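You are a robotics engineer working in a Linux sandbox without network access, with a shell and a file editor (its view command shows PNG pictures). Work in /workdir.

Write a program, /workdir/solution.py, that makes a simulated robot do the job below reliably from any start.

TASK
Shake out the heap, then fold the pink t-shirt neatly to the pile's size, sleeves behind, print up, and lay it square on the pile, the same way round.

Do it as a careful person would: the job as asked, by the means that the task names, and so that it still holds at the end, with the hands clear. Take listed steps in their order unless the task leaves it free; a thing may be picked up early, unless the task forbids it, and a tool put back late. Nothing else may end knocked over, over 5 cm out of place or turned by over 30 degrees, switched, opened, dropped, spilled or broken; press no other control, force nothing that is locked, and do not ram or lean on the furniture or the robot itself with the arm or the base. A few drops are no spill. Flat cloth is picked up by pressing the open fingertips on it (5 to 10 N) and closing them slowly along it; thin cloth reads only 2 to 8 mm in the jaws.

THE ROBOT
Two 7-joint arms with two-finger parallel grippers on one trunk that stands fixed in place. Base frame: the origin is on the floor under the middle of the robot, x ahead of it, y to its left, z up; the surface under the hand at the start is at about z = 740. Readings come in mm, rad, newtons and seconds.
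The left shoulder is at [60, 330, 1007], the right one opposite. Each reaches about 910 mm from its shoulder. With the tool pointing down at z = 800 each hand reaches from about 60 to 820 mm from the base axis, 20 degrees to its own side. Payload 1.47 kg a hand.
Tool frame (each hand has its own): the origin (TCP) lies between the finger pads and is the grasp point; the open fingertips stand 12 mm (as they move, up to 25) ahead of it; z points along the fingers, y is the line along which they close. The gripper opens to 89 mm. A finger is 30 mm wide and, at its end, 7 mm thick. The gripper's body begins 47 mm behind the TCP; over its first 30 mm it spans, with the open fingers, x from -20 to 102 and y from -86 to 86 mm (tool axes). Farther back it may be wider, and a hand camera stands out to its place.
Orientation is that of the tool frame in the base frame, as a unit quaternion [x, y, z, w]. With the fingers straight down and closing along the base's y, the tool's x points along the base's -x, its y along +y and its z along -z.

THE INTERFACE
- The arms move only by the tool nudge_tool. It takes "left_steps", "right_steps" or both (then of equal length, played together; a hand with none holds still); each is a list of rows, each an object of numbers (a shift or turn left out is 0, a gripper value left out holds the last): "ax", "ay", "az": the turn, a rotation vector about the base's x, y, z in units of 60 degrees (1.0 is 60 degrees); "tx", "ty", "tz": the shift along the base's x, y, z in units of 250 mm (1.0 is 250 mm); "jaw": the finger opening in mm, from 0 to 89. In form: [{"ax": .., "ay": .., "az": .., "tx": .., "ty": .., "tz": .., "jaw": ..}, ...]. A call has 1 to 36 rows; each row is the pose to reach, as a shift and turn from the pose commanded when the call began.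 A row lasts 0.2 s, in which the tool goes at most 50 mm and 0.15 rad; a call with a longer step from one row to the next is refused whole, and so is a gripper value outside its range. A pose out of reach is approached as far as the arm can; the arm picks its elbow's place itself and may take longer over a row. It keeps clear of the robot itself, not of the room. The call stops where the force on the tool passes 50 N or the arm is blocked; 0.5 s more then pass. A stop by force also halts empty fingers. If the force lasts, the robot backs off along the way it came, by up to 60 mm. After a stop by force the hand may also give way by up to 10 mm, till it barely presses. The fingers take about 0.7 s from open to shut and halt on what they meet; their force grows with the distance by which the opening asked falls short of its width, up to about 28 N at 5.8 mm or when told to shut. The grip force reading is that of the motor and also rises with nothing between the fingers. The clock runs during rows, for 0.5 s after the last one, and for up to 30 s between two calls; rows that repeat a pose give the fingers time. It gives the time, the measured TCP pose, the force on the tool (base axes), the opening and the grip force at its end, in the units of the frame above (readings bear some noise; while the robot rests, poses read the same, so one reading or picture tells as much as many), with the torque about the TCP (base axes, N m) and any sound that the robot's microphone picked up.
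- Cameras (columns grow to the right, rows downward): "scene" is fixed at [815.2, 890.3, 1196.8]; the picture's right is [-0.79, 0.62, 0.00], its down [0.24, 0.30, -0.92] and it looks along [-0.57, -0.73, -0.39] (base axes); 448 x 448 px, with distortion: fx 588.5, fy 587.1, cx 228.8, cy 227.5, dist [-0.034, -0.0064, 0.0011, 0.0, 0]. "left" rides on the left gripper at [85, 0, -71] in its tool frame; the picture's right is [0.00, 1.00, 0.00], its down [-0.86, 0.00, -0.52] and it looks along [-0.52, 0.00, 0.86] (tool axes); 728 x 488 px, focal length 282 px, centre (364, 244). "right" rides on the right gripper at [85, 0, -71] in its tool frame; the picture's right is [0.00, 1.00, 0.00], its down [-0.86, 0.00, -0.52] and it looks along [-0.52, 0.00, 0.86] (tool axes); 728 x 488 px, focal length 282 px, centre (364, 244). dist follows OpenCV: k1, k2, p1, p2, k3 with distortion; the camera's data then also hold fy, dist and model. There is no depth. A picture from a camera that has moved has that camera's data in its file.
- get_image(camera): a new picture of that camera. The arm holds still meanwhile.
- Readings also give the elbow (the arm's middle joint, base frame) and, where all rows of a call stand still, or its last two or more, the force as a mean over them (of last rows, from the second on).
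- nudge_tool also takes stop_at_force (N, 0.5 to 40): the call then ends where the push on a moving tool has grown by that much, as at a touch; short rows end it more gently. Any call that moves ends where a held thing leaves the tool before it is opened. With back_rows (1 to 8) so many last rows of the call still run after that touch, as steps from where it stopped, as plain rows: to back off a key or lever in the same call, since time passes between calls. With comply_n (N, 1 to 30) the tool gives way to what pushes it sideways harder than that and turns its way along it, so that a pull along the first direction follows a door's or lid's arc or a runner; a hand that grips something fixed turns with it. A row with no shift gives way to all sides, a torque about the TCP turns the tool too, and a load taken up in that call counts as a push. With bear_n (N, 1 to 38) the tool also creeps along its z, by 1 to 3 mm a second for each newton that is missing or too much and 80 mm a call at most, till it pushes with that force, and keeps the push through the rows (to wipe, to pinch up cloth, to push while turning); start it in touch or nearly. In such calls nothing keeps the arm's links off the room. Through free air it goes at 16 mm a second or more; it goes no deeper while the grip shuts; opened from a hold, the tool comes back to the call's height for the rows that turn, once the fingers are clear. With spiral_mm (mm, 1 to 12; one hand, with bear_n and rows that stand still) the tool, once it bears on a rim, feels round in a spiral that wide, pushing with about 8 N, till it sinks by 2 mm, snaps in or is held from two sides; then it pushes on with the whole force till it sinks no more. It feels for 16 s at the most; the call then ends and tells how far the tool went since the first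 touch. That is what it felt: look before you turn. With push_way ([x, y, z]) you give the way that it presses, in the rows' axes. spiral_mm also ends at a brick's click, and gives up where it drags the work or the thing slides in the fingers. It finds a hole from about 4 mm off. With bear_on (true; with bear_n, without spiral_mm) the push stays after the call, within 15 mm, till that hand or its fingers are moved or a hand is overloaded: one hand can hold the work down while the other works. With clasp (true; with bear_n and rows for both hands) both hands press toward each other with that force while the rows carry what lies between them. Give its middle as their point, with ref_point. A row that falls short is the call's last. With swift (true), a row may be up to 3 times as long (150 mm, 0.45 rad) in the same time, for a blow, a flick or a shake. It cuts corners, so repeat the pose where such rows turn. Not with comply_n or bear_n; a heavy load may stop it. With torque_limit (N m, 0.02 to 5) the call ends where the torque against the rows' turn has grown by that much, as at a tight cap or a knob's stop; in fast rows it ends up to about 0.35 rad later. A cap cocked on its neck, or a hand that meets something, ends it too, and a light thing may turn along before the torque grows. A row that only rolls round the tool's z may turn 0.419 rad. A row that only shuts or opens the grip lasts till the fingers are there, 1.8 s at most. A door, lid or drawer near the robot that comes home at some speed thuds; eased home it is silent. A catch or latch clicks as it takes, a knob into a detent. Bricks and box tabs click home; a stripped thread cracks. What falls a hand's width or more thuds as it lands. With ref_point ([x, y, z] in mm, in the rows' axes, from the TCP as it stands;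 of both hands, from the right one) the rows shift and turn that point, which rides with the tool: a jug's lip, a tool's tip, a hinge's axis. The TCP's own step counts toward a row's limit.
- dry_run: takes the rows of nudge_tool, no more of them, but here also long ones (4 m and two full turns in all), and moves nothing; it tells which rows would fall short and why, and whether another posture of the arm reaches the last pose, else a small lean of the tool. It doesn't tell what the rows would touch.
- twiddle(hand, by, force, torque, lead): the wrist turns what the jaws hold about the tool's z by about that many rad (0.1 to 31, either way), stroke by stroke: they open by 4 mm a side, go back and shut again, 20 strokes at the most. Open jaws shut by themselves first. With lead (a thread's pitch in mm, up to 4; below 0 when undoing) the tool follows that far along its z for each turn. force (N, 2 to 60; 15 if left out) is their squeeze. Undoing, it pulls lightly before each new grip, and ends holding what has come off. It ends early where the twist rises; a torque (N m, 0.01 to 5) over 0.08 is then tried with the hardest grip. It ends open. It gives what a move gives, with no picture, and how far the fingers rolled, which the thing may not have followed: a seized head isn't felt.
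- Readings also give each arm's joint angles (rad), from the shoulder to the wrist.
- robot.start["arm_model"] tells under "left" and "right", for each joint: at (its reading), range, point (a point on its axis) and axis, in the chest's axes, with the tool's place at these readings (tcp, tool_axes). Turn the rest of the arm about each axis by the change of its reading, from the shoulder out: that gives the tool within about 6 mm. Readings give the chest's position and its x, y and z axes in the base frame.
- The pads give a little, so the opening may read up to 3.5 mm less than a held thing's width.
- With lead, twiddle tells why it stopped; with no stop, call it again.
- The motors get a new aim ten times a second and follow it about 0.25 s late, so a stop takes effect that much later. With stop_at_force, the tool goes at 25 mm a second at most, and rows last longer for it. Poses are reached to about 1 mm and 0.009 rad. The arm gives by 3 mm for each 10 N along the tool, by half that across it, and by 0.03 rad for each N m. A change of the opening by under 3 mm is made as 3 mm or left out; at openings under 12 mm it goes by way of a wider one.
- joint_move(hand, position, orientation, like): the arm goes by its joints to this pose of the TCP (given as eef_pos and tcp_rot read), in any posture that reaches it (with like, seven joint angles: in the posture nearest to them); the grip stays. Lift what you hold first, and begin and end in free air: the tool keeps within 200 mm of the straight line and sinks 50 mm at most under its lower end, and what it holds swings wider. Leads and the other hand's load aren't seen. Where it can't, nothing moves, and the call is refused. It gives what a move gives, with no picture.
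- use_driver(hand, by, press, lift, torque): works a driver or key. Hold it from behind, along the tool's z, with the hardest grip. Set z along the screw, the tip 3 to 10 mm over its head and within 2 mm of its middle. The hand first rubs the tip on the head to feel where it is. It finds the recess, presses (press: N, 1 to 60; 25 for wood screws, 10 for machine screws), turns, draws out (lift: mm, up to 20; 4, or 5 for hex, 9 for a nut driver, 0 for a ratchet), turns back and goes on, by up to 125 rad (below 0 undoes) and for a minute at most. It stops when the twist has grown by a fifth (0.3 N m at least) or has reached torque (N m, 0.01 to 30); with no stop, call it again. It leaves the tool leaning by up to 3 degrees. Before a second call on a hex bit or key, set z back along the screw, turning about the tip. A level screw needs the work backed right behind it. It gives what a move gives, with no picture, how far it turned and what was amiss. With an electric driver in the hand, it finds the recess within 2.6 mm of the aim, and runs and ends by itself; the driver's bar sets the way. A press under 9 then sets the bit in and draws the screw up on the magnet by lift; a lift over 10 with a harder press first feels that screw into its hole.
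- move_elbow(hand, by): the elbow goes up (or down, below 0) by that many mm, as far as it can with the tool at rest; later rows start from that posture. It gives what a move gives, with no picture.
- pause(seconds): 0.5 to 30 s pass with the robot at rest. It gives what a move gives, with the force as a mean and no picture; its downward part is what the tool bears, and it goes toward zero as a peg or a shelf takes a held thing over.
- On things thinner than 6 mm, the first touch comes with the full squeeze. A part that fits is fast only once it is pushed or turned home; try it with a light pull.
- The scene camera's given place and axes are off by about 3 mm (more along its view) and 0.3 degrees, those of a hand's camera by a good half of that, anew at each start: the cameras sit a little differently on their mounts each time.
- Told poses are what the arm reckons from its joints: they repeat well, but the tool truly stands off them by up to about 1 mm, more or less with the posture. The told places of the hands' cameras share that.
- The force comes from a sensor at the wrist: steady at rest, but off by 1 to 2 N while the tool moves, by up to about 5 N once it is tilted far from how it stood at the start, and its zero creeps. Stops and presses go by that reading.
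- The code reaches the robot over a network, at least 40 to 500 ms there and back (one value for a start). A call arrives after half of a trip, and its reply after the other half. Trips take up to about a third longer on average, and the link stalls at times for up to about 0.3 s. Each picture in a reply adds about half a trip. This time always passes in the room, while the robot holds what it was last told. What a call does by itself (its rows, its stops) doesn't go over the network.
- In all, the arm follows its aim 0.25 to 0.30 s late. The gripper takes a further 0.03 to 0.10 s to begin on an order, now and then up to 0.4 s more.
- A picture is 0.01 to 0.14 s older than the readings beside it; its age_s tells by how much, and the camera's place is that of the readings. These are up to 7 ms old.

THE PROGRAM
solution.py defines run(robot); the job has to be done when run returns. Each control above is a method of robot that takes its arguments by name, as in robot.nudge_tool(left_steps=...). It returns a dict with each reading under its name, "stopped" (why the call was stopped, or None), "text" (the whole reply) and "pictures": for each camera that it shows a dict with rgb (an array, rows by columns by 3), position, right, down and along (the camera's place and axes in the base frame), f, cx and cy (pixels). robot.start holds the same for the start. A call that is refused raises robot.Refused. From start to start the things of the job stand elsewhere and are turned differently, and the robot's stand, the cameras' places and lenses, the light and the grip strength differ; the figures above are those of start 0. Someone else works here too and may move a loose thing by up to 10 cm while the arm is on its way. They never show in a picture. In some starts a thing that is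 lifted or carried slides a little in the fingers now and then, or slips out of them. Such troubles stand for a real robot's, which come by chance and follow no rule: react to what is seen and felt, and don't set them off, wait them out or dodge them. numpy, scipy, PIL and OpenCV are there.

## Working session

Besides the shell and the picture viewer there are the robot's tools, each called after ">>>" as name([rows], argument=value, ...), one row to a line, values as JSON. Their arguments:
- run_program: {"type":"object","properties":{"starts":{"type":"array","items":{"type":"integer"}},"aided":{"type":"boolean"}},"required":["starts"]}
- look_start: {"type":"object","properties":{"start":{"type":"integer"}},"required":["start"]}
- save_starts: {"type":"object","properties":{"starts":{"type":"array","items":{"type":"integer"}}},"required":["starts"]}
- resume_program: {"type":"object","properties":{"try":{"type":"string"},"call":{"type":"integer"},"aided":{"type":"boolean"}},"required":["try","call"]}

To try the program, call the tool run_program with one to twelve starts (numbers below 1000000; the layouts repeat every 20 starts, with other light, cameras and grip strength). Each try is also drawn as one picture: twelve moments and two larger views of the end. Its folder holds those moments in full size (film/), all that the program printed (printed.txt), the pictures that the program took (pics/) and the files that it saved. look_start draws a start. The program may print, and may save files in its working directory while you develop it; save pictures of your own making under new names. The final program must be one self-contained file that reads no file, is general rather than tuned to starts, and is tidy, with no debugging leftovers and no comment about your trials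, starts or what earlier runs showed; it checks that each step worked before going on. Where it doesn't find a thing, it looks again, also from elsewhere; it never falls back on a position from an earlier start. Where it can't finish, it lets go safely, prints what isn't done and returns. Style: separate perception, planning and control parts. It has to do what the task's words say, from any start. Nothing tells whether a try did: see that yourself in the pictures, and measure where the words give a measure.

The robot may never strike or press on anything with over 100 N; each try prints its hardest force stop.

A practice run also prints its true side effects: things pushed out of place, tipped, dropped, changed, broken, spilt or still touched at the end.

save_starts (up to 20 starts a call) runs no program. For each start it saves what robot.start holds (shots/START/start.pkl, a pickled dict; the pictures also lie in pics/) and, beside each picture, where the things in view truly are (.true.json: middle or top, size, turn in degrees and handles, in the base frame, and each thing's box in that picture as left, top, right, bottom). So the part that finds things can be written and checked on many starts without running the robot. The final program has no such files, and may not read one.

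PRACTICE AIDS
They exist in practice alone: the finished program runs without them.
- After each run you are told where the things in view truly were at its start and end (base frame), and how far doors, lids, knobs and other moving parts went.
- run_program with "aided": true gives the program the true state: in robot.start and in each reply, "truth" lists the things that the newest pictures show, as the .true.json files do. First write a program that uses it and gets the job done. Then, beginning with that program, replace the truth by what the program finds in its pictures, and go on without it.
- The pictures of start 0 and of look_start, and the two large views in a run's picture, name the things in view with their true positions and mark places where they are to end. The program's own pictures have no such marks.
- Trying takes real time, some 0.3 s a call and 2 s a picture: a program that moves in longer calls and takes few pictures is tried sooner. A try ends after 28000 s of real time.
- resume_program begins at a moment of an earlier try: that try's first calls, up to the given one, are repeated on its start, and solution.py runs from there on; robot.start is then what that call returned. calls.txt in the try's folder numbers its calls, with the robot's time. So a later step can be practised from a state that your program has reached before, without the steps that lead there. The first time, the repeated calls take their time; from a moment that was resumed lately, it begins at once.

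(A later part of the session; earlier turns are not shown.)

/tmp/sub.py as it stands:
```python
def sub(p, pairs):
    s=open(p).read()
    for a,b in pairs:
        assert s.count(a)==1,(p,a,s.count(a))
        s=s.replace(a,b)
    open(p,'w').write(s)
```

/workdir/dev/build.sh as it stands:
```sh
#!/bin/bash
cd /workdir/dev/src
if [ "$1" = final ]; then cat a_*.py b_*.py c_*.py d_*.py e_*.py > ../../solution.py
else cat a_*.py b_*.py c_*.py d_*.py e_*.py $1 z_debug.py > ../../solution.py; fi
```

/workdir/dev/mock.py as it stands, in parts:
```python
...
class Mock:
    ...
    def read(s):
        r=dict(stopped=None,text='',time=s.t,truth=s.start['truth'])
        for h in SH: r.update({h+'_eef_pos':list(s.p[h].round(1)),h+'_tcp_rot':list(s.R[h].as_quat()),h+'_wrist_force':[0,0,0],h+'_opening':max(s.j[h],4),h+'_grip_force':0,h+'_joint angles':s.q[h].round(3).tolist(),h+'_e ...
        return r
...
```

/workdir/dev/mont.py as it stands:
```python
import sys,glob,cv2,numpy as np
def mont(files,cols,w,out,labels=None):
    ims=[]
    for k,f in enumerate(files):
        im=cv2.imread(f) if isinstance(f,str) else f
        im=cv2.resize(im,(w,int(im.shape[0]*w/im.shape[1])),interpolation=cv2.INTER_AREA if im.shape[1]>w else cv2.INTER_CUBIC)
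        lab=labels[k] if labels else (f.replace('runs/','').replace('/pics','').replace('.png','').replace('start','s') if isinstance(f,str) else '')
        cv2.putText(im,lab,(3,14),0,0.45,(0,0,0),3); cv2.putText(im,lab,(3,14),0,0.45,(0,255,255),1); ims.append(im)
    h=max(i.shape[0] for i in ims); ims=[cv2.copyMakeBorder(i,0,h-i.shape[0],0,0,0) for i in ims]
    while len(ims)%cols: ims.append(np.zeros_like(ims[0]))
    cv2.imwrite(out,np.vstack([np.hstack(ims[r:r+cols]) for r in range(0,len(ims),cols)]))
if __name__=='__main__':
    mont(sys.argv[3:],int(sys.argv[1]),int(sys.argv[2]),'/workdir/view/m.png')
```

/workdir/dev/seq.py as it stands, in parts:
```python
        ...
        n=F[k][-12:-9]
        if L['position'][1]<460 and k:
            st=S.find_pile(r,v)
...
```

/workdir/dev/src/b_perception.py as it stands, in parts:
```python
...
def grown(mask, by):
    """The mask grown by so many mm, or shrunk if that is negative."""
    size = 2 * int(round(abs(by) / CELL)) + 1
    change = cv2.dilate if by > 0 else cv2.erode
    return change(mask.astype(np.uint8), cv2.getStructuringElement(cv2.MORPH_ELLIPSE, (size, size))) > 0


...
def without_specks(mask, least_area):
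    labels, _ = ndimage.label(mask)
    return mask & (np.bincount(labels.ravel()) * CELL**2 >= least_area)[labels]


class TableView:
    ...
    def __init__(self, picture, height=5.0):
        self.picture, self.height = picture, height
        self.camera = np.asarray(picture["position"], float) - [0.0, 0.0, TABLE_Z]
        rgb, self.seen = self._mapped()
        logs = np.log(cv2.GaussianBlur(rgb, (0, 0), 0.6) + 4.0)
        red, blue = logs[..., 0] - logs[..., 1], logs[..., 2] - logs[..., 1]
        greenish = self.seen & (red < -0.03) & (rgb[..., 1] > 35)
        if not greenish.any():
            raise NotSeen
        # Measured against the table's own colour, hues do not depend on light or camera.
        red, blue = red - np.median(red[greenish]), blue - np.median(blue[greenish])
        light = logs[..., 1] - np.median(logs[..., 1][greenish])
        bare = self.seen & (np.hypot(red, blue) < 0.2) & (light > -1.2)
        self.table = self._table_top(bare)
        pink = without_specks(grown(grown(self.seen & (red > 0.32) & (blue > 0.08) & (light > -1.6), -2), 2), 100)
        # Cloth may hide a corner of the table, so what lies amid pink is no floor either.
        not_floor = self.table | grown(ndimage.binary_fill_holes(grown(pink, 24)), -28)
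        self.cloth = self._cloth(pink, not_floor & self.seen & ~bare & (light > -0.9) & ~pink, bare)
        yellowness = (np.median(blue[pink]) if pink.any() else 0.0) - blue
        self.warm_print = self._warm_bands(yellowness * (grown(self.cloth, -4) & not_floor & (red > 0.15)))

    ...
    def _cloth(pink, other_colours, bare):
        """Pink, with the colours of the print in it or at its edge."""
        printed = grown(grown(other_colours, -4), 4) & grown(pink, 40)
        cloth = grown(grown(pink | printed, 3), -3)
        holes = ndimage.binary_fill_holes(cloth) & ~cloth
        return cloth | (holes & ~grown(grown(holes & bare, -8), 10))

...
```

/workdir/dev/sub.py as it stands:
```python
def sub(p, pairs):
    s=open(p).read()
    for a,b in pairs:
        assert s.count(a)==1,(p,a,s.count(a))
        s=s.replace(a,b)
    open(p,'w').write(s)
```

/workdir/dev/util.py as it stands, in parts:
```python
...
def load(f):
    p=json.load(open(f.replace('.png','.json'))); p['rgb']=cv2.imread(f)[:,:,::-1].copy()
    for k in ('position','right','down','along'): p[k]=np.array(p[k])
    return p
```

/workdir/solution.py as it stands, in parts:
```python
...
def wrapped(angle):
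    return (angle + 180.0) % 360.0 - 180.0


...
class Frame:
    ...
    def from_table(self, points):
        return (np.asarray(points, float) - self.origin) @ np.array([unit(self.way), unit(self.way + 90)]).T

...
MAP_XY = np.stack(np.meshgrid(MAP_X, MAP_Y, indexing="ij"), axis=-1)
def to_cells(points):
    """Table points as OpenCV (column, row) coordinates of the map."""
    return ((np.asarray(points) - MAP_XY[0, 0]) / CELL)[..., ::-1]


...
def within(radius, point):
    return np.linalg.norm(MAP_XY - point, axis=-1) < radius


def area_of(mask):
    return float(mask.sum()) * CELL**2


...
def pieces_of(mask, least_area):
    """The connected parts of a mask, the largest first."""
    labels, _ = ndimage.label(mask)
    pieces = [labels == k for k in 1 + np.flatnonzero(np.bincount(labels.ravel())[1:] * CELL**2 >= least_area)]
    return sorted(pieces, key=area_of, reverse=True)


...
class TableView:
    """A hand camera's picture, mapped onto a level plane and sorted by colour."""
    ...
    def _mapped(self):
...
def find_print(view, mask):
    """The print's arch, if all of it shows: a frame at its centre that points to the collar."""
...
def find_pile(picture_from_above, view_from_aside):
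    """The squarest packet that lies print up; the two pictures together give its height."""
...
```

>>> run_program(starts=[319,309,301,302,304,307,311,313,308,310,316,306])

```text
start 319: the program ran to its end; ended at 299 s after 107 calls; force stops 0; side effects: none; picture: runs/031_start319/film.png
truly, at the start (base frame, mm): pink t-shirt middle [514.0, 380.0, 765.0], its own corners (two of the hem, then the upper outer ends) [[545.0, 383.0, 741.0], [597.0, 444.0, 741.0], [594.0, 395.0, 745.0], [457.0, 359.0, 748.0]], the middle of its top edge [617.0, 347.0, 742.0], 24% lying open; folded pink t-shirt middle [517.0, 80.0, 770.0], turned -126.0 degrees; folded pink t-shirt middle [518.0, 84.0, 750.0], turned -129.0 degrees
truly, at the end (base frame, mm): pink t-shirt middle [520.0, 84.0, 791.0], its own corners (two of the hem, then the upper outer ends) [[603.0, 38.0, 782.0], [554.0, 7.0, 782.0], [550.0, 101.0, 790.0], [507.0, 57.0, 782.0]], the middle of its top edge [593.0, 23.0, 787.0], 30% lying open; folded pink t-shirt middle [517.0, 80.0, 770.0], turned -126.0 degrees; folded pink t-shirt middle [518.0, 84.0, 750.0], turned -129.0 degrees
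The shirt lies folded on the pile.

start 309: the program ran to its end; ended at 488 s after 192 calls; force stops 0; side effects: none; picture: runs/031_start309/film.png
truly, at the start (base frame, mm): pink t-shirt middle [518.0, 388.0, 765.0], its own corners (two of the hem, then the upper outer ends) [[540.0, 366.0, 741.0], [620.0, 364.0, 741.0], [580.0, 335.0, 745.0], [466.0, 420.0, 748.0]], the middle of its top edge [557.0, 288.0, 742.0], 25% lying open; folded pink t-shirt middle [450.0, 79.0, 770.0], turned -111.0 degrees; folded pink t-shirt middle [453.0, 81.0, 750.0], turned -114.0 degrees
truly, at the end (base frame, mm): pink t-shirt middle [443.0, 77.0, 793.0], its own corners (two of the hem, then the upper outer ends) [[517.0, 36.0, 782.0], [514.0, 10.0, 783.0], [467.0, 102.0, 795.0], [445.0, 52.0, 782.0]], the middle of its top edge [527.0, 43.0, 792.0], 28% lying open; folded pink t-shirt middle [450.0, 79.0, 770.0], turned -111.0 degrees; folded pink t-shirt middle [453.0, 81.0, 750.0], turned -114.0 degrees
Starting afresh: a move was cut short: stopped in row 4 (left hand): the arm was blocked (arm near the other arm); the commanded pose is now the measured one
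The shirt lies folded on the pile.

start 301: the program ran to its end; ended at 270 s after 96 calls; force stops 0; side effects: none; picture: runs/031_start301/film.png
truly, at the start (base frame, mm): pink t-shirt middle [517.0, 373.0, 765.0], its own corners (two of the hem, then the upper outer ends) [[538.0, 396.0, 741.0], [536.0, 476.0, 741.0], [567.0, 437.0, 745.0], [488.0, 319.0, 748.0]], the middle of its top edge [615.0, 417.0, 742.0], 25% lying open; folded pink t-shirt middle [455.0, 70.0, 770.0], turned -81.0 degrees; folded pink t-shirt middle [459.0, 79.0, 750.0], turned -84.0 degrees
truly, at the end (base frame, mm): pink t-shirt middle [450.0, 68.0, 791.0], its own corners (two of the hem, then the upper outer ends) [[548.0, 96.0, 782.0], [529.0, 38.0, 782.0], [453.0, 106.0, 790.0], [470.0, 31.0, 782.0]], the middle of its top edge [542.0, 76.0, 790.0], 29% lying open; folded pink t-shirt middle [455.0, 70.0, 770.0], turned -81.0 degrees; folded pink t-shirt middle [459.0, 79.0, 750.0], turned -84.0 degrees
The shirt lies folded on the pile.

start 302: the program ran to its end; ended at 267 s after 96 calls; force stops 0; side effects: none; picture: runs/031_start302/film.png
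truly, at the start (base frame, mm): pink t-shirt middle [536.0, 381.0, 765.0], its own corners (two of the hem, then the upper outer ends) [[505.0, 376.0, 741.0], [456.0, 313.0, 741.0], [457.0, 362.0, 745.0], [592.0, 404.0, 748.0]], the middle of its top edge [432.0, 409.0, 742.0], 25% lying open; folded pink t-shirt middle [429.0, 29.0, 770.0], turned -95.0 degrees; folded pink t-shirt middle [434.0, 34.0, 750.0], turned -98.0 degrees
truly, at the end (base frame, mm): pink t-shirt middle [425.0, 29.0, 791.0], its own corners (two of the hem, then the upper outer ends) [[514.0, 28.0, 782.0], [512.0, -17.0, 782.0], [422.0, 43.0, 789.0], [431.0, 13.0, 782.0]], the middle of its top edge [520.0, 17.0, 795.0], 29% lying open; folded pink t-shirt middle [429.0, 29.0, 770.0], turned -95.0 degrees; folded pink t-shirt middle [434.0, 34.0, 750.0], turned -98.0 degrees
The shirt lies folded on the pile.

start 304: the program ran to its end; ended at 417 s after 151 calls; force stops 0; side effects: none; picture: runs/031_start304/film.png
truly, at the start (base frame, mm): pink t-shirt middle [519.0, 390.0, 765.0], its own corners (two of the hem, then the upper outer ends) [[537.0, 364.0, 741.0], [616.0, 348.0, 741.0], [571.0, 327.0, 745.0], [474.0, 430.0, 748.0]], the middle of its top edge [540.0, 284.0, 742.0], 25% lying open; folded pink t-shirt middle [450.0, 31.0, 770.0], turned -73.0 degrees; folded pink t-shirt middle [453.0, 41.0, 750.0], turned -76.0 degrees
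truly, at the end (base frame, mm): pink t-shirt middle [450.0, 31.0, 793.0], its own corners (two of the hem, then the upper outer ends) [[522.0, 56.0, 782.0], [544.0, 19.0, 783.0], [447.0, 66.0, 798.0], [483.0, 13.0, 782.0]], the middle of its top edge [544.0, 55.0, 785.0], 28% lying open; folded pink t-shirt middle [450.0, 31.0, 770.0], turned -73.0 degrees; folded pink t-shirt middle [453.0, 41.0, 750.0], turned -76.0 degrees
Starting afresh: the cloth has left the fingers
The shirt lies folded on the pile.

start 307: the program ran to its end; ended at 333 s after 109 calls; force stops 0; side effects: none; picture: runs/031_start307/film.png
truly, at the start (base frame, mm): pink t-shirt middle [515.0, 385.0, 765.0], its own corners (two of the hem, then the upper outer ends) [[544.0, 373.0, 741.0], [618.0, 405.0, 741.0], [593.0, 363.0, 745.0], [455.0, 392.0, 748.0]], the middle of its top edge [593.0, 310.0, 742.0], 25% lying open; folded pink t-shirt middle [445.0, 41.0, 770.0], turned -88.0 degrees; folded pink t-shirt middle [451.0, 46.0, 750.0], turned -90.0 degrees
truly, at the end (base frame, mm): pink t-shirt middle [445.0, 42.0, 792.0], its own corners (two of the hem, then the upper outer ends) [[520.0, 48.0, 782.0], [541.0, 7.0, 782.0], [446.0, 80.0, 790.0], [464.0, 11.0, 782.0]], the middle of its top edge [541.0, 33.0, 791.0], 28% lying open; folded pink t-shirt middle [445.0, 41.0, 770.0], turned -88.0 degrees; folded pink t-shirt middle [451.0, 46.0, 750.0], turned -90.0 degrees
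The shirt lies folded on the pile.

start 311: the program ran to its end; ended at 289 s after 97 calls; force stops 0; side effects: none; picture: runs/031_start311/film.png
truly, at the start (base frame, mm): pink t-shirt middle [533.0, 373.0, 765.0], its own corners (two of the hem, then the upper outer ends) [[508.0, 392.0, 741.0], [429.0, 383.0, 741.0], [465.0, 417.0, 745.0], [589.0, 349.0, 748.0]], the middle of its top edge [481.0, 467.0, 742.0], 25% lying open; folded pink t-shirt middle [453.0, 11.0, 770.0], turned -83.0 degrees; folded pink t-shirt middle [458.0, 20.0, 750.0], turned -85.0 degrees
truly, at the end (base frame, mm): pink t-shirt middle [445.0, 10.0, 791.0], its own corners (two of the hem, then the upper outer ends) [[535.0, 27.0, 782.0], [507.0, -18.0, 784.0], [459.0, 52.0, 791.0], [463.0, -23.0, 782.0]], the middle of its top edge [539.0, 18.0, 791.0], 28% lying open; folded pink t-shirt middle [453.0, 11.0, 770.0], turned -83.0 degrees; folded pink t-shirt middle [458.0, 20.0, 750.0], turned -85.0 degrees
The shirt lies folded on the pile.

start 313: the program ran to its end; ended at 263 s after 97 calls; force stops 0; side effects: none; picture: runs/031_start313/film.png
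truly, at the start (base frame, mm): pink t-shirt middle [519.0, 389.0, 765.0], its own corners (two of the hem, then the upper outer ends) [[539.0, 365.0, 741.0], [619.0, 358.0, 741.0], [577.0, 332.0, 745.0], [469.0, 424.0, 748.0]], the middle of its top edge [551.0, 286.0, 742.0], 25% lying open; folded pink t-shirt middle [524.0, 71.0, 770.0], turned -109.0 degrees; folded pink t-shirt middle [527.0, 74.0, 750.0], turned -112.0 degrees
truly, at the end (base frame, mm): pink t-shirt middle [519.0, 74.0, 793.0], its own corners (two of the hem, then the upper outer ends) [[602.0, 52.0, 782.0], [588.0, 23.0, 782.0], [552.0, 102.0, 794.0], [514.0, 48.0, 782.0]], the middle of its top edge [611.0, 40.0, 793.0], 28% lying open; folded pink t-shirt middle [524.0, 71.0, 770.0], turned -109.0 degrees; folded pink t-shirt middle [527.0, 74.0, 750.0], turned -112.0 degrees
The shirt lies folded on the pile.

start 308: the program ran to its end; ended at 366 s after 132 calls; force stops 0; side effects: none; picture: runs/031_start308/film.png
truly, at the start (base frame, mm): pink t-shirt middle [534.0, 382.0, 763.0], its own corners (two of the hem, then the upper outer ends) [[615.0, 338.0, 742.0], [600.0, 429.0, 755.0], [549.0, 484.0, 750.0], [495.0, 282.0, 741.0]], the middle of its top edge [475.0, 476.0, 753.0], 24% lying open; folded pink t-shirt middle [447.0, 13.0, 770.0], turned -80.0 degrees; folded pink t-shirt middle [451.0, 22.0, 750.0], turned -82.0 degrees
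truly, at the end (base frame, mm): pink t-shirt middle [442.0, 11.0, 792.0], its own corners (two of the hem, then the upper outer ends) [[519.0, 35.0, 782.0], [525.0, 2.0, 782.0], [453.0, 57.0, 791.0], [472.0, -24.0, 782.0]], the middle of its top edge [542.0, 27.0, 782.0], 28% lying open; folded pink t-shirt middle [447.0, 13.0, 770.0], turned -80.0 degrees; folded pink t-shirt middle [451.0, 22.0, 750.0], turned -82.0 degrees
The shirt lies folded on the pile.

start 310: the program ran to its end; ended at 1119 s after 424 calls; force stops 0; side effects: none; picture: runs/031_start310/film.png
truly, at the start (base frame, mm): pink t-shirt middle [533.0, 374.0, 763.0], its own corners (two of the hem, then the upper outer ends) [[556.0, 286.0, 742.0], [612.0, 360.0, 755.0], [617.0, 433.0, 750.0], [433.0, 334.0, 741.0]], the middle of its top edge [560.0, 482.0, 753.0], 24% lying open; folded pink t-shirt middle [438.0, 47.0, 770.0], turned -102.0 degrees; folded pink t-shirt middle [443.0, 50.0, 750.0], turned -105.0 degrees
truly, at the end (base frame, mm): pink t-shirt middle [435.0, 47.0, 791.0], its own corners (two of the hem, then the upper outer ends) [[522.0, 25.0, 782.0], [516.0, -13.0, 782.0], [441.0, 86.0, 793.0], [446.0, 14.0, 782.0]], the middle of its top edge [524.0, 10.0, 797.0], 28% lying open; folded pink t-shirt middle [438.0, 47.0, 770.0], turned -102.0 degrees; folded pink t-shirt middle [443.0, 50.0, 750.0], turned -105.0 degrees
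The shirt lies folded on the pile.

start 316: the program ran to its end; ended at 485 s after 159 calls; force stops 0; side effects: none; picture: runs/031_start316/film.png
truly, at the start (base frame, mm): pink t-shirt middle [516.0, 377.0, 763.0], its own corners (two of the hem, then the upper outer ends) [[430.0, 408.0, 742.0], [458.0, 321.0, 755.0], [516.0, 274.0, 750.0], [540.0, 482.0, 741.0]], the middle of its top edge [588.0, 293.0, 753.0], 24% lying open; folded pink t-shirt middle [456.0, 22.0, 770.0], turned -72.0 degrees; folded pink t-shirt middle [459.0, 32.0, 750.0], turned -74.0 degrees
truly, at the end (base frame, mm): pink t-shirt middle [445.0, 17.0, 791.0], its own corners (two of the hem, then the upper outer ends) [[525.0, 66.0, 785.0], [543.0, 16.0, 785.0], [440.0, 40.0, 790.0], [463.0, -11.0, 782.0]], the middle of its top edge [531.0, 51.0, 796.0], 30% lying open; folded pink t-shirt middle [456.0, 22.0, 770.0], turned -72.0 degrees; folded pink t-shirt middle [459.0, 32.0, 750.0], turned -74.0 degrees
The shirt lies folded on the pile.

start 306: the program ran to its end; ended at 560 s after 197 calls; force stops 0; side effects: none; picture: runs/031_start306/film.png
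truly, at the start (base frame, mm): pink t-shirt middle [525.0, 390.0, 763.0], its own corners (two of the hem, then the upper outer ends) [[579.0, 463.0, 742.0], [487.0, 461.0, 755.0], [426.0, 419.0, 750.0], [618.0, 336.0, 741.0]], the middle of its top edge [423.0, 345.0, 753.0], 24% lying open; folded pink t-shirt middle [496.0, 95.0, 770.0], turned -107.0 degrees; folded pink t-shirt middle [500.0, 97.0, 750.0], turned -110.0 degrees
truly, at the end (base frame, mm): pink t-shirt middle [487.0, 97.0, 790.0], its own corners (two of the hem, then the upper outer ends) [[566.0, 70.0, 782.0], [562.0, 31.0, 782.0], [519.0, 125.0, 790.0], [481.0, 58.0, 782.0]], the middle of its top edge [575.0, 65.0, 791.0], 29% lying open; folded pink t-shirt middle [496.0, 95.0, 770.0], turned -107.0 degrees; folded pink t-shirt middle [500.0, 97.0, 750.0], turned -110.0 degrees
Starting afresh: the cloth has left the fingers
The shirt lies folded on the pile.
```

```bash
cd /workdir; python3 dev/seq.py 031 | sed -E 's/ [0-9]{3}:/ /g; s/it is //g; s/\. / /g; s/\.\]/]/g; s/  +/ /g; s/pile err [^h]*h/h/'; python3 dev/fin2.py 6 225 031
```

```text
301 h40 [189 169] .26 .34 .69 .49 .94 half(193,195,-1) 
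 124 INSPECT [] h26 turn 1.5 print [-3 6] over [-0 -3] [3 1] sq 0.93
302 h47 [189 170] .26 .33 .66 .48 .92 half(196,184,-2) 
 123 INSPECT [] h26 turn 6.1 print [1 6] over [ 2 -11] [-1 7] sq 0.89
304 h43 [188 170] .26 .36 .69 .48 .43 .66 .71 .47 .92 half(200,192,-2) 
 186 INSPECT [] h24 turn 0.6 print [15 7] over [ 3 -3] [10 4] sq 0.87
306 h40 [187 171] .26 .33 .55 .28 .87 .37 .72 .71 .41 .73 .71 .50 .91 half(196,185,-1) 
 237 INSPECT [] h25 turn -0.5 print [-6 3] over [-4 -4] [2 1] sq 0.91
307 h44 [187 170] .26 .43 .67 .67 .48 .88 half(194,196,-2) 
 140 INSPECT [] h28 turn -6.5 print [9 4] over [ 5 -2] [9 1] sq 0.90
308 h34 [193 174] .25 .40 .56 .32 .79 .68 .48 .92 half(200,185,-1) 
 165 INSPECT [] h25 turn 1.9 print [7 3] over [-2 -1] [ 6 -0] sq 0.90
309 h38 [193 173] .26 .39 .39 .39 .53 .48 .69 .70 .46 .91 .60 .86 half(196,172,-3) half(196,172,-4) 
 230 INSPECT [] h33 turn -2.1 print [2 3] over [ 2 -3] [-1 -7] sq 0.92Traceback (most recent call last):
  File "/workdir/dev/seq.py", line 15, in <module>
    pile=S.find_pile(r,v); out.append(f'pile err {TF.from_table(pile.frame.origin).round()} {pile.frame.way-TF.way:.1f} h{pile.height:.0f} {pile.size.round()}')
                                                                ^^^^^^^^^^
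AttributeError: 'NoneType' object has no attribute 'frame'
```

View /workdir/view/m.png

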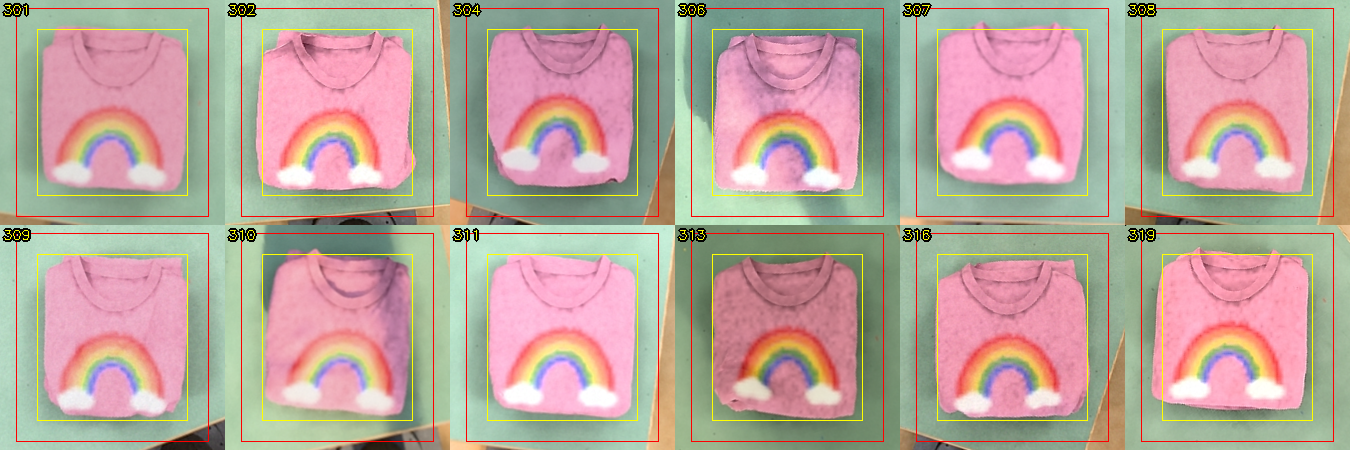

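```bash
cd /workdir; python3 - <<'EOF'
s=open('dev/seq.py').read()
s=s.replace("pile=S.find_pile(r,v); out","pile=S.find_pile(r,v)\n            if pile is None: out.append('nopile'); continue\n            first=k; out").replace("<460 and k:","<460 and k>first:")
open('dev/seq.py','w').write(s)
EOF
python3 dev/seq.py 031_start31 | sed -E 's/it is //g; s/\. / /g; s/\.\]/]/g; s/  +/ /g; s/pile err [^h]*h/h/'; cat > /tmp/v2.py <<'EOF'
import sys; sys.path.insert(0,'/workdir/dev'); sys.path.insert(0,'/workdir')
from util import *
import solution as S
from mont import mont
d='/workdir/runs/'+sys.argv[1]+'/pics/'; C=np.array(eval(sys.argv[2]),float)
ims=[];names=[]
def stats(v,mask):
    pts=S.MAP_XY[v.warm_print & mask]
    if len(pts)<5: return 0
    m=pts.mean(0); o=pts-m; c=np.linalg.lstsq(np.column_stack([2*o,np.ones(len(o))]),(o**2).sum(1),rcond=None)[0]
    ce,r=m+c[:2],np.sqrt(c[2]+c[:2]@c[:2]); sp=np.linalg.eigvalsh(np.cov(o.T))
    return len(pts)*4,round(float(r),1),round(float(np.std(np.linalg.norm(pts-ce,axis=1))/r),3),round(float(np.sqrt(sp[1])/r),3)
for f in sys.argv[3:]:
    vv=S.TableView(load(d+f+'.png'),5. if 'left' in f else 40.)
    print(f,stats(vv,S.within(140,C)),S.find_print(vv,S.within(140,C)) is not None,[S.area_of(p) for p in S.pieces_of(vv.cloth,5000)])
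    rgb,_=vv._mapped(); im=rgb.astype('u1').copy()
    im[~vv.cloth]//=2
    im[vv.warm_print]=(0,0,255)
    c=S.to_cells(C).astype(int)
    ims.append(im[max(c[1]-85,0):c[1]+85,max(c[0]-85,0):c[0]+85][::-1,::-1,::-1].copy()); names.append(f)
mont(ims,6,220,'/workdir/view/m.png',names)
EOF
ls runs/031_start310/pics | grep png | head -9 | tr '\n' ' '
```

```text
310 nopile h36 [191 172] 007:.28 022:.38 040:.58 054:.54 071:.74 087:.55 103:.91 117:.57 132:.78 147:.59 161:.89 176:.78 188:.42 202:.76 215:.45 229:.75 243:.50 257:.90 268:half(203,188,0) 
 304 INSPECT none 
 307 INSPECT none 310:none 
 313 INSPECT none 316:none 328:.25 342:.27 353:.34 366:.53 377:.41 392:.65 405:.73 419:.50 433:.92 444:half(204,195,-0) 
 478 INSPECT [] h25 turn -2.4 print [-0 -1] over [ 5 -1] [7 2] sq 0.91
311 h32 [196 176] 004:.26 019:.35 038:.71 056:.48 073:.94 086:half(196,206,-0) 
 126 INSPECT [] h25 turn 0.1 print [2 5] over [-1 -2] [-0 1] sq 0.91
313 h39 [188 169] 004:.26 019:.36 037:.68 055:.52 072:.94 086:half(200,200,-1) 
 124 INSPECT [] h33 turn -4.9 print [10 1] over [1 0] [8 3] sq 0.88
316 h39 [191 172] 004:.26 018:.28 036:.40 050:.52 067:.72 083:.72 099:.47 115:.88 131:.55 146:.86 158:half(202,190,-2) 
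 195 INSPECT [] h23 turn 5.3 print [-3 7] over [ -3 -11] [-1 5] sq 0.89
319 h44 [187 168] 004:.26 018:.47 036:.68 053:.70 071:.50 088:.91 100:half(196,194,-0) 
 136 INSPECT [] h24 turn -1.3 print [ 9 12] over [6 0] [11 17] sq 0.90
000_left.png 000_right.png 000_scene.png 004_left.png 005_right.png 007_left.png 008_right.png 022_left.png 023_right.png 
```

```bash
cd /workdir; python3 /tmp/v2.py 031_start310 "[438,47]" 004_left 005_right 007_left 008_right 304_left 305_right 307_left 308_right 478_left 479_right; grep -n "" runs/031_start309/calls.txt | sed -n '148,162p' | tr '\n' ';'; ls runs/031_start309/pics | grep left.png | tail -5 | tr '\n' ' '
```

```text
004_left (3860, 75.8, 0.193, 0.703) False [42416.0, 32332.0]
005_right (2324, 41.6, 0.12, 0.748) True [29320.0, 26716.0]
007_left (3060, 42.5, 0.147, 0.765) True [40828.0, 31448.0]
008_right (2028, 41.0, 0.107, 0.746) True [28484.0, 26880.0]
304_left (6668, 65.6, 0.269, 0.799) False [49316.0]
305_right (1724, 46.2, 0.095, 0.72) True [33204.0]
307_left (6992, 67.2, 0.267, 0.799) False [50528.0]
308_right (1808, 46.5, 0.099, 0.714) True [33176.0]
478_left (3036, 44.3, 0.136, 0.762) True [50148.0]
479_right (1968, 44.5, 0.095, 0.74) True [34804.0]
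148:148 395.7 s joint_move;149:149 395.8 s get_image;150:150 395.9 s get_image;151:151 400.7 s nudge_tool;152:152 402.3 s nudge_tool;153:153 403.9 s nudge_tool;154:154 408.9 s nudge_tool;155:155 409.9 s nudge_tool;156:156 413.5 s nudge_tool;157:157 416.6 s nudge_tool;158:158 416.6 s get_image;159:159 416.8 s get_image;160:160 421.7 s nudge_tool;161:161 424.6 s nudge_tool;162:162 426.7 s nudge_tool;157_left.png 172_left.png 184_left.png 194_left.png 230_left.png 
```

View /workdir/view/m.png

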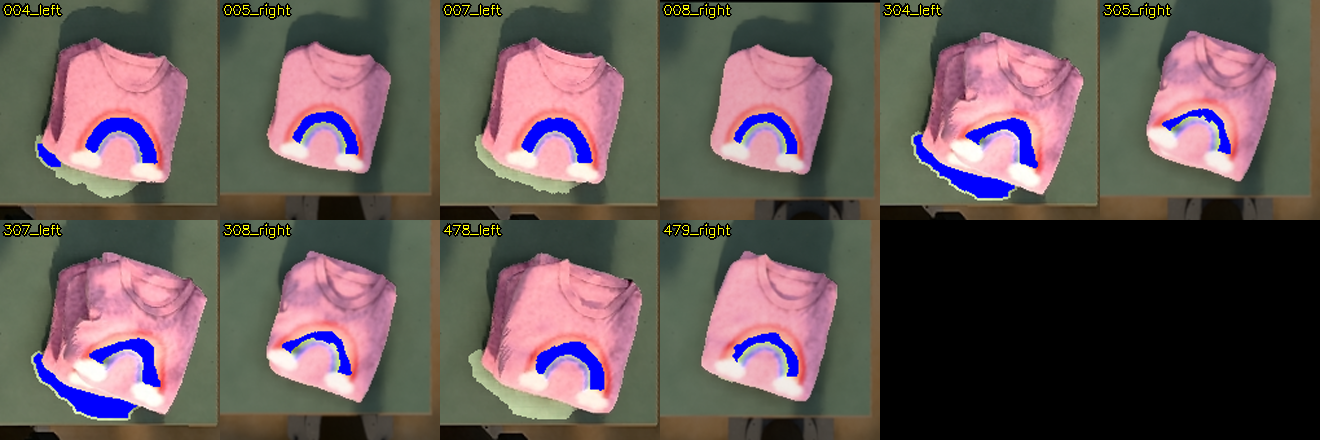

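```bash
cd /workdir/dev && mkdir -p old/v031 && cp src/[a-e]_*.py ../solution.py old/v031/ && cp ../solution.py /tmp/sol_old.py && python3 - <<'EOF'
from sub import sub
sub('src/b_perception.py',[
("""        # Cloth may hide a corner of the table, so what lies amid pink is no floor either.
        not_floor = self.table | grown(ndimage.binary_fill_holes(grown(pink, 24)), -28)
        self.cloth = self._cloth(pink, not_floor & self.seen & ~bare & (light > -0.9) & ~pink, bare)
""","""        self.cloth = self._cloth(pink, self.seen & ~bare & (light > -0.9) & ~pink, bare)
"""),
("(grown(self.cloth, -4) & not_floor & (red > 0.15))","(grown(self.cloth, -4) & (red > 0.15))"),
('''        """Pink, with the colours of the print in it or at its edge."""
        printed = grown(grown(other_colours, -4), 4) & grown(pink, 40)
''','''        """Pink, with the colours of the print amid it; beside it they are floor or sunlit table."""
        printed = grown(grown(other_colours, -4), 4) & grown(ndimage.binary_fill_holes(grown(pink, 30)), -30)
'''),
])
EOF
./build.sh final; cd /workdir; cat > /tmp/reg4.py <<'EOF'
import sys,glob; sys.path.insert(0,'/workdir/dev'); sys.path.insert(0,'/workdir'); sys.path.insert(0,'/tmp')
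from util import *
import solution as S, sol_old as O
D=[]; big=[]
for f in sorted(glob.glob('/workdir/runs/02[3-4]_*/pics/*t.png')+glob.glob('/workdir/runs/03[01]_*/pics/*t.png')):
    if '/000_' in f: continue
    p=load(f); h=5. if 'left' in f else 55.
    a=S.TableView(p,h); b=O.TableView(p,h)
    m=S.without_specks(a.cloth,6000); n=S.without_specks(b.cloth,6000)
    if 'left' in f: big.append((S.area_of(m&~n),S.area_of(n&~m),f[14:]))
    for m in S.pieces_of(b.cloth,15000):
        fa,fb=S.find_print(a,m),O.find_print(b,m)
        if (fa is None)!=(fb is None): print(f[14:],'new' if fa else 'LOST',S.area_of(m),S.area_of(a.warm_print&m),S.area_of(b.warm_print&m))
        elif fa: D.append([*fb.from_table(fa.origin),S.wrapped(fa.way-fb.way)])
        elif 'left' in f and (S.area_of(a.warm_print&m)>500)!=(S.area_of(b.warm_print&m)>500): print(f[14:],'area',S.area_of(a.warm_print&m),S.area_of(b.warm_print&m))
D=np.array(D); print(len(D),D.mean(0).round(2),D.std(0).round(2),np.abs(D).max(0).round(1))
print(len(big),'gain',sorted(big)[-5:]); print('loss',sorted([b for b in big if '310' not in b[2]],key=lambda b:b[1])[-8:], sum(b[1]>500 for b in big))
EOF
time python3 /tmp/reg4.py > /tmp/reg4.txt; wc -l /tmp/reg4.txt; grep -v "start310.*new" /tmp/reg4.txt | tail -32 | sed 's/_start/_/g; s/\/pics//g'
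```

```text
77 /tmp/reg4.txt
030_214/145_left.png LOST 64472.0 1000.0 2000.0
030_215/283_left.png area 0.0 1408.0
030_215/444_left.png LOST 57364.0 848.0 1728.0
030_215/445_right.png LOST 38692.0 584.0 1300.0
030_216/132_left.png LOST 65504.0 1696.0 2660.0
030_216/133_right.png LOST 54260.0 1136.0 2032.0
030_219/300_right.png LOST 47060.0 972.0 1880.0
030_220/173_left.png area 0.0 608.0
030_220/406_left.png LOST 68020.0 1516.0 2612.0
030_220/407_right.png LOST 55460.0 1004.0 1824.0
030_223/232_left.png LOST 39208.0 1768.0 2300.0
030_223/383_left.png LOST 39744.0 1660.0 2396.0
030_223/621_right.png LOST 47872.0 1420.0 2104.0
030_229/164_left.png area 0.0 808.0
030_229/179_left.png area 0.0 980.0
031_309/066_left.png area 348.0 528.0
031_310/004_left.png area 0.0 2512.0
031_310/007_left.png area 0.0 792.0
031_310/087_left.png area 0.0 1296.0
031_310/132_left.png area 0.0 1844.0
031_310/147_left.png area 0.0 2132.0
031_310/176_left.png area 0.0 1604.0
031_310/188_left.png area 0.0 2344.0
031_310/202_left.png area 0.0 2016.0
031_310/215_left.png area 0.0 600.0
031_310/229_left.png area 0.0 1444.0
031_310/342_left.png area 0.0 1896.0
031_310/377_left.png area 0.0 1392.0
031_310/392_left.png area 0.0 1424.0
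1747 [ 0.01 -0.    0.  ] [0.36 0.4  1.61] [ 8.9 15.6 55.2]
715 gain [(128.0, 0.0, '023_22/113_left.png'), (128.0, 156.0, '031_316/018_left.png'), (128.0, 280.0, '023_24/145_left.png'), (136.0, 0.0, '023_22/105_left.png'), (292.0, 0.0, '030_229/230_left.png')]
loss [(0.0, 2184.0, '024_100/128_left.png'), (12.0, 2356.0, '023_22/120_left.png'), (0.0, 2364.0, '024_103/040_left.png'), (0.0, 2512.0, '030_223/383_left.png'), (0.0, 2652.0, '024_103/094_left.png'), (0.0, 2908.0, '023_22/176_left.png'), (0.0, 2916.0, '030_216/132_left.png'), (0.0, 3348.0, '030_214/145_left.png')] 95
real	2m48.607s
user	2m38.040s
sys	0m13.639s
```

```bash
cd /workdir; cat > /tmp/v3.py <<'EOF'
import sys; sys.path.insert(0,'/workdir/dev'); sys.path.insert(0,'/workdir'); sys.path.insert(0,'/tmp')
from util import *
import solution as S, sol_old as O
from mont import mont
ims=[];names=[]
for f in sys.argv[1:]:
    r,n=f.split('/'); p=load(f'/workdir/runs/{r[:3]}_start{r[4:]}/pics/{n}.png'); h=5. if 'left' in f else 55.
    a=S.TableView(p,h); b=O.TableView(p,h)
    rgb,_=a._mapped(); im=rgb.astype('u1').copy()
    d=S.without_specks(b.cloth,6000)&~a.cloth
    im[d&~S.grown(d,-2)]=(0,0,255)
    c=S.to_cells(S.MAP_XY[S.pieces_of(d,1)[0]].mean(0)).astype(int).clip(80)
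    ims.append(im[c[1]-80:c[1]+80,c[0]-80:c[0]+80][::-1,::-1,::-1].copy()); names.append(f)
mont(ims,6,220,'/workdir/view/m.png',names)
EOF
python3 /tmp/v3.py 030_214/145_left 030_216/132_left 030_215/283_left 030_223/383_left 030_229/179_left 031_310/087_left
```

```text
(no output)
```

View /workdir/view/m.png

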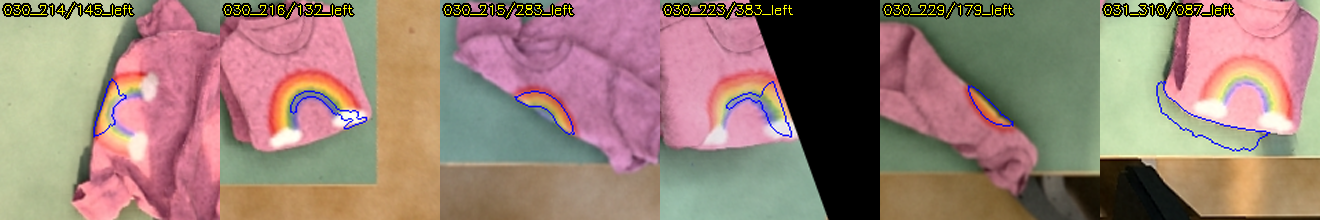

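```bash
cd /workdir; cp dev/old/v031/b_perception.py dev/src/; dev/build.sh final; cmp solution.py dev/old/v031/solution.py; cat > /tmp/c.py <<'EOF'
import sys,glob; sys.path.insert(0,'/workdir/dev'); sys.path.insert(0,'/workdir')
from util import *
import solution as S
np.set_printoptions(suppress=True,precision=2)
def ch(v):
    rgb,seen=v._mapped(); logs=np.log(cv2.GaussianBlur(rgb,(0,0),0.6)+4); red,blue=logs[...,0]-logs[...,1],logs[...,2]-logs[...,1]
    g=seen&(red<-0.03)&(rgb[...,1]>35); m=np.median(red[g]),np.median(blue[g])
    return red-m[0],blue-m[1],logs[...,1]-np.median(logs[...,1][g]),np.array(m)
for f in ('031_start310/pics/087_left','031_start310/pics/304_left','031_start310/pics/188_left'):
    v=S.TableView(load('runs/'+f+'.png')); r,b,l,m=ch(v)
    pink=(r>.32)&(b>.08); amid=S.grown(S.ndimage.binary_fill_holes(S.grown(S.without_specks(pink&v.seen,300),30)),-24)
    false=v.cloth&~amid
    far=v.table&v.seen&~S.grown(v.cloth,30)&(l>.1)
    print(f,m,'\n false',np.percentile(r[false],[5,50,95,99]),np.percentile(b[false],[5,50,95]),np.percentile(l[false],[5,50,95]),'\n sunlit',np.percentile(r[far],[50,95]),np.percentile(b[far],[5,50]),'\n print',np.percentile(r[v.warm_print&amid],[2,10,50]),np.percentile(b[v.warm_print&amid],[10,50,90]))
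for f in ('030_start214/pics/145_left','024_start103/pics/182_left','031_start301/pics/004_left','029_start1049/pics/004_left'):
    v=S.TableView(load('runs/'+f+'.png')); r,b,l,m=ch(v); w=v.warm_print
    print(f,m,'print',np.percentile(r[w],[2,10,50]),np.percentile(b[w],[10,50,90]),'share',((r[w]<.27)&(b[w]>-.33)).mean().round(2))
EOF
python3 /tmp/c.py
```

```text
031_start310/pics/087_left [-0.25 -0.12] 
 false [0.15 0.18 0.22 0.24] [-0.15 -0.12 -0.11] [0.08 0.2  0.31] 
 sunlit [0.12 0.14] [-0.11 -0.1 ] 
 print [0.18 0.22 0.38] [-0.35 -0.17 -0.07]
031_start310/pics/304_left [-0.25 -0.12] 
 false [0.16 0.17 0.21 0.24] [-0.15 -0.13 -0.11] [0.09 0.2  0.3 ] 
 sunlit [0.11 0.13] [-0.12 -0.1 ] 
 print [0.17 0.22 0.32] [-0.4  -0.14 -0.03]
031_start310/pics/188_left [-0.25 -0.12] 
 false [0.16 0.18 0.21 0.23] [-0.15 -0.13 -0.12] [0.02 0.19 0.31] 
 sunlit [0.12 0.14] [-0.12 -0.1 ] 
 print [0.19 0.22 0.35] [-0.35 -0.16 -0.07]
030_start214/pics/145_left [-0.07 -0.2 ] print [0.17 0.21 0.38] [-0.43 -0.23 -0.01] share 0.14
024_start103/pics/182_left [-0.19 -0.2 ] print [0.15 0.18 0.29] [-0.3  -0.13 -0.01] share 0.37
031_start301/pics/004_left [-0.29 -0.09] print [0.16 0.24 0.47] [-0.37 -0.22 -0.07] share 0.06
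029_start1049/pics/004_left [-0.18 -0.19] print [0.16 0.19 0.36] [-0.23 -0.11  0.01] share 0.28
```

```bash
cd /workdir; cmp solution.py dev/old/v031/solution.py && echo same; wc -l solution.py; python3 -m py_compile solution.py && echo compiles; grep -n -i -E "open\(|imwrite|\.save|pickle|truth|debug|trial|start [0-9]|earlier run" solution.py | head -20; ls
```

```text
same
1173 solution.py
compiles
__pycache__
dev
pics
runs
shots
solution.py
start0
view
```

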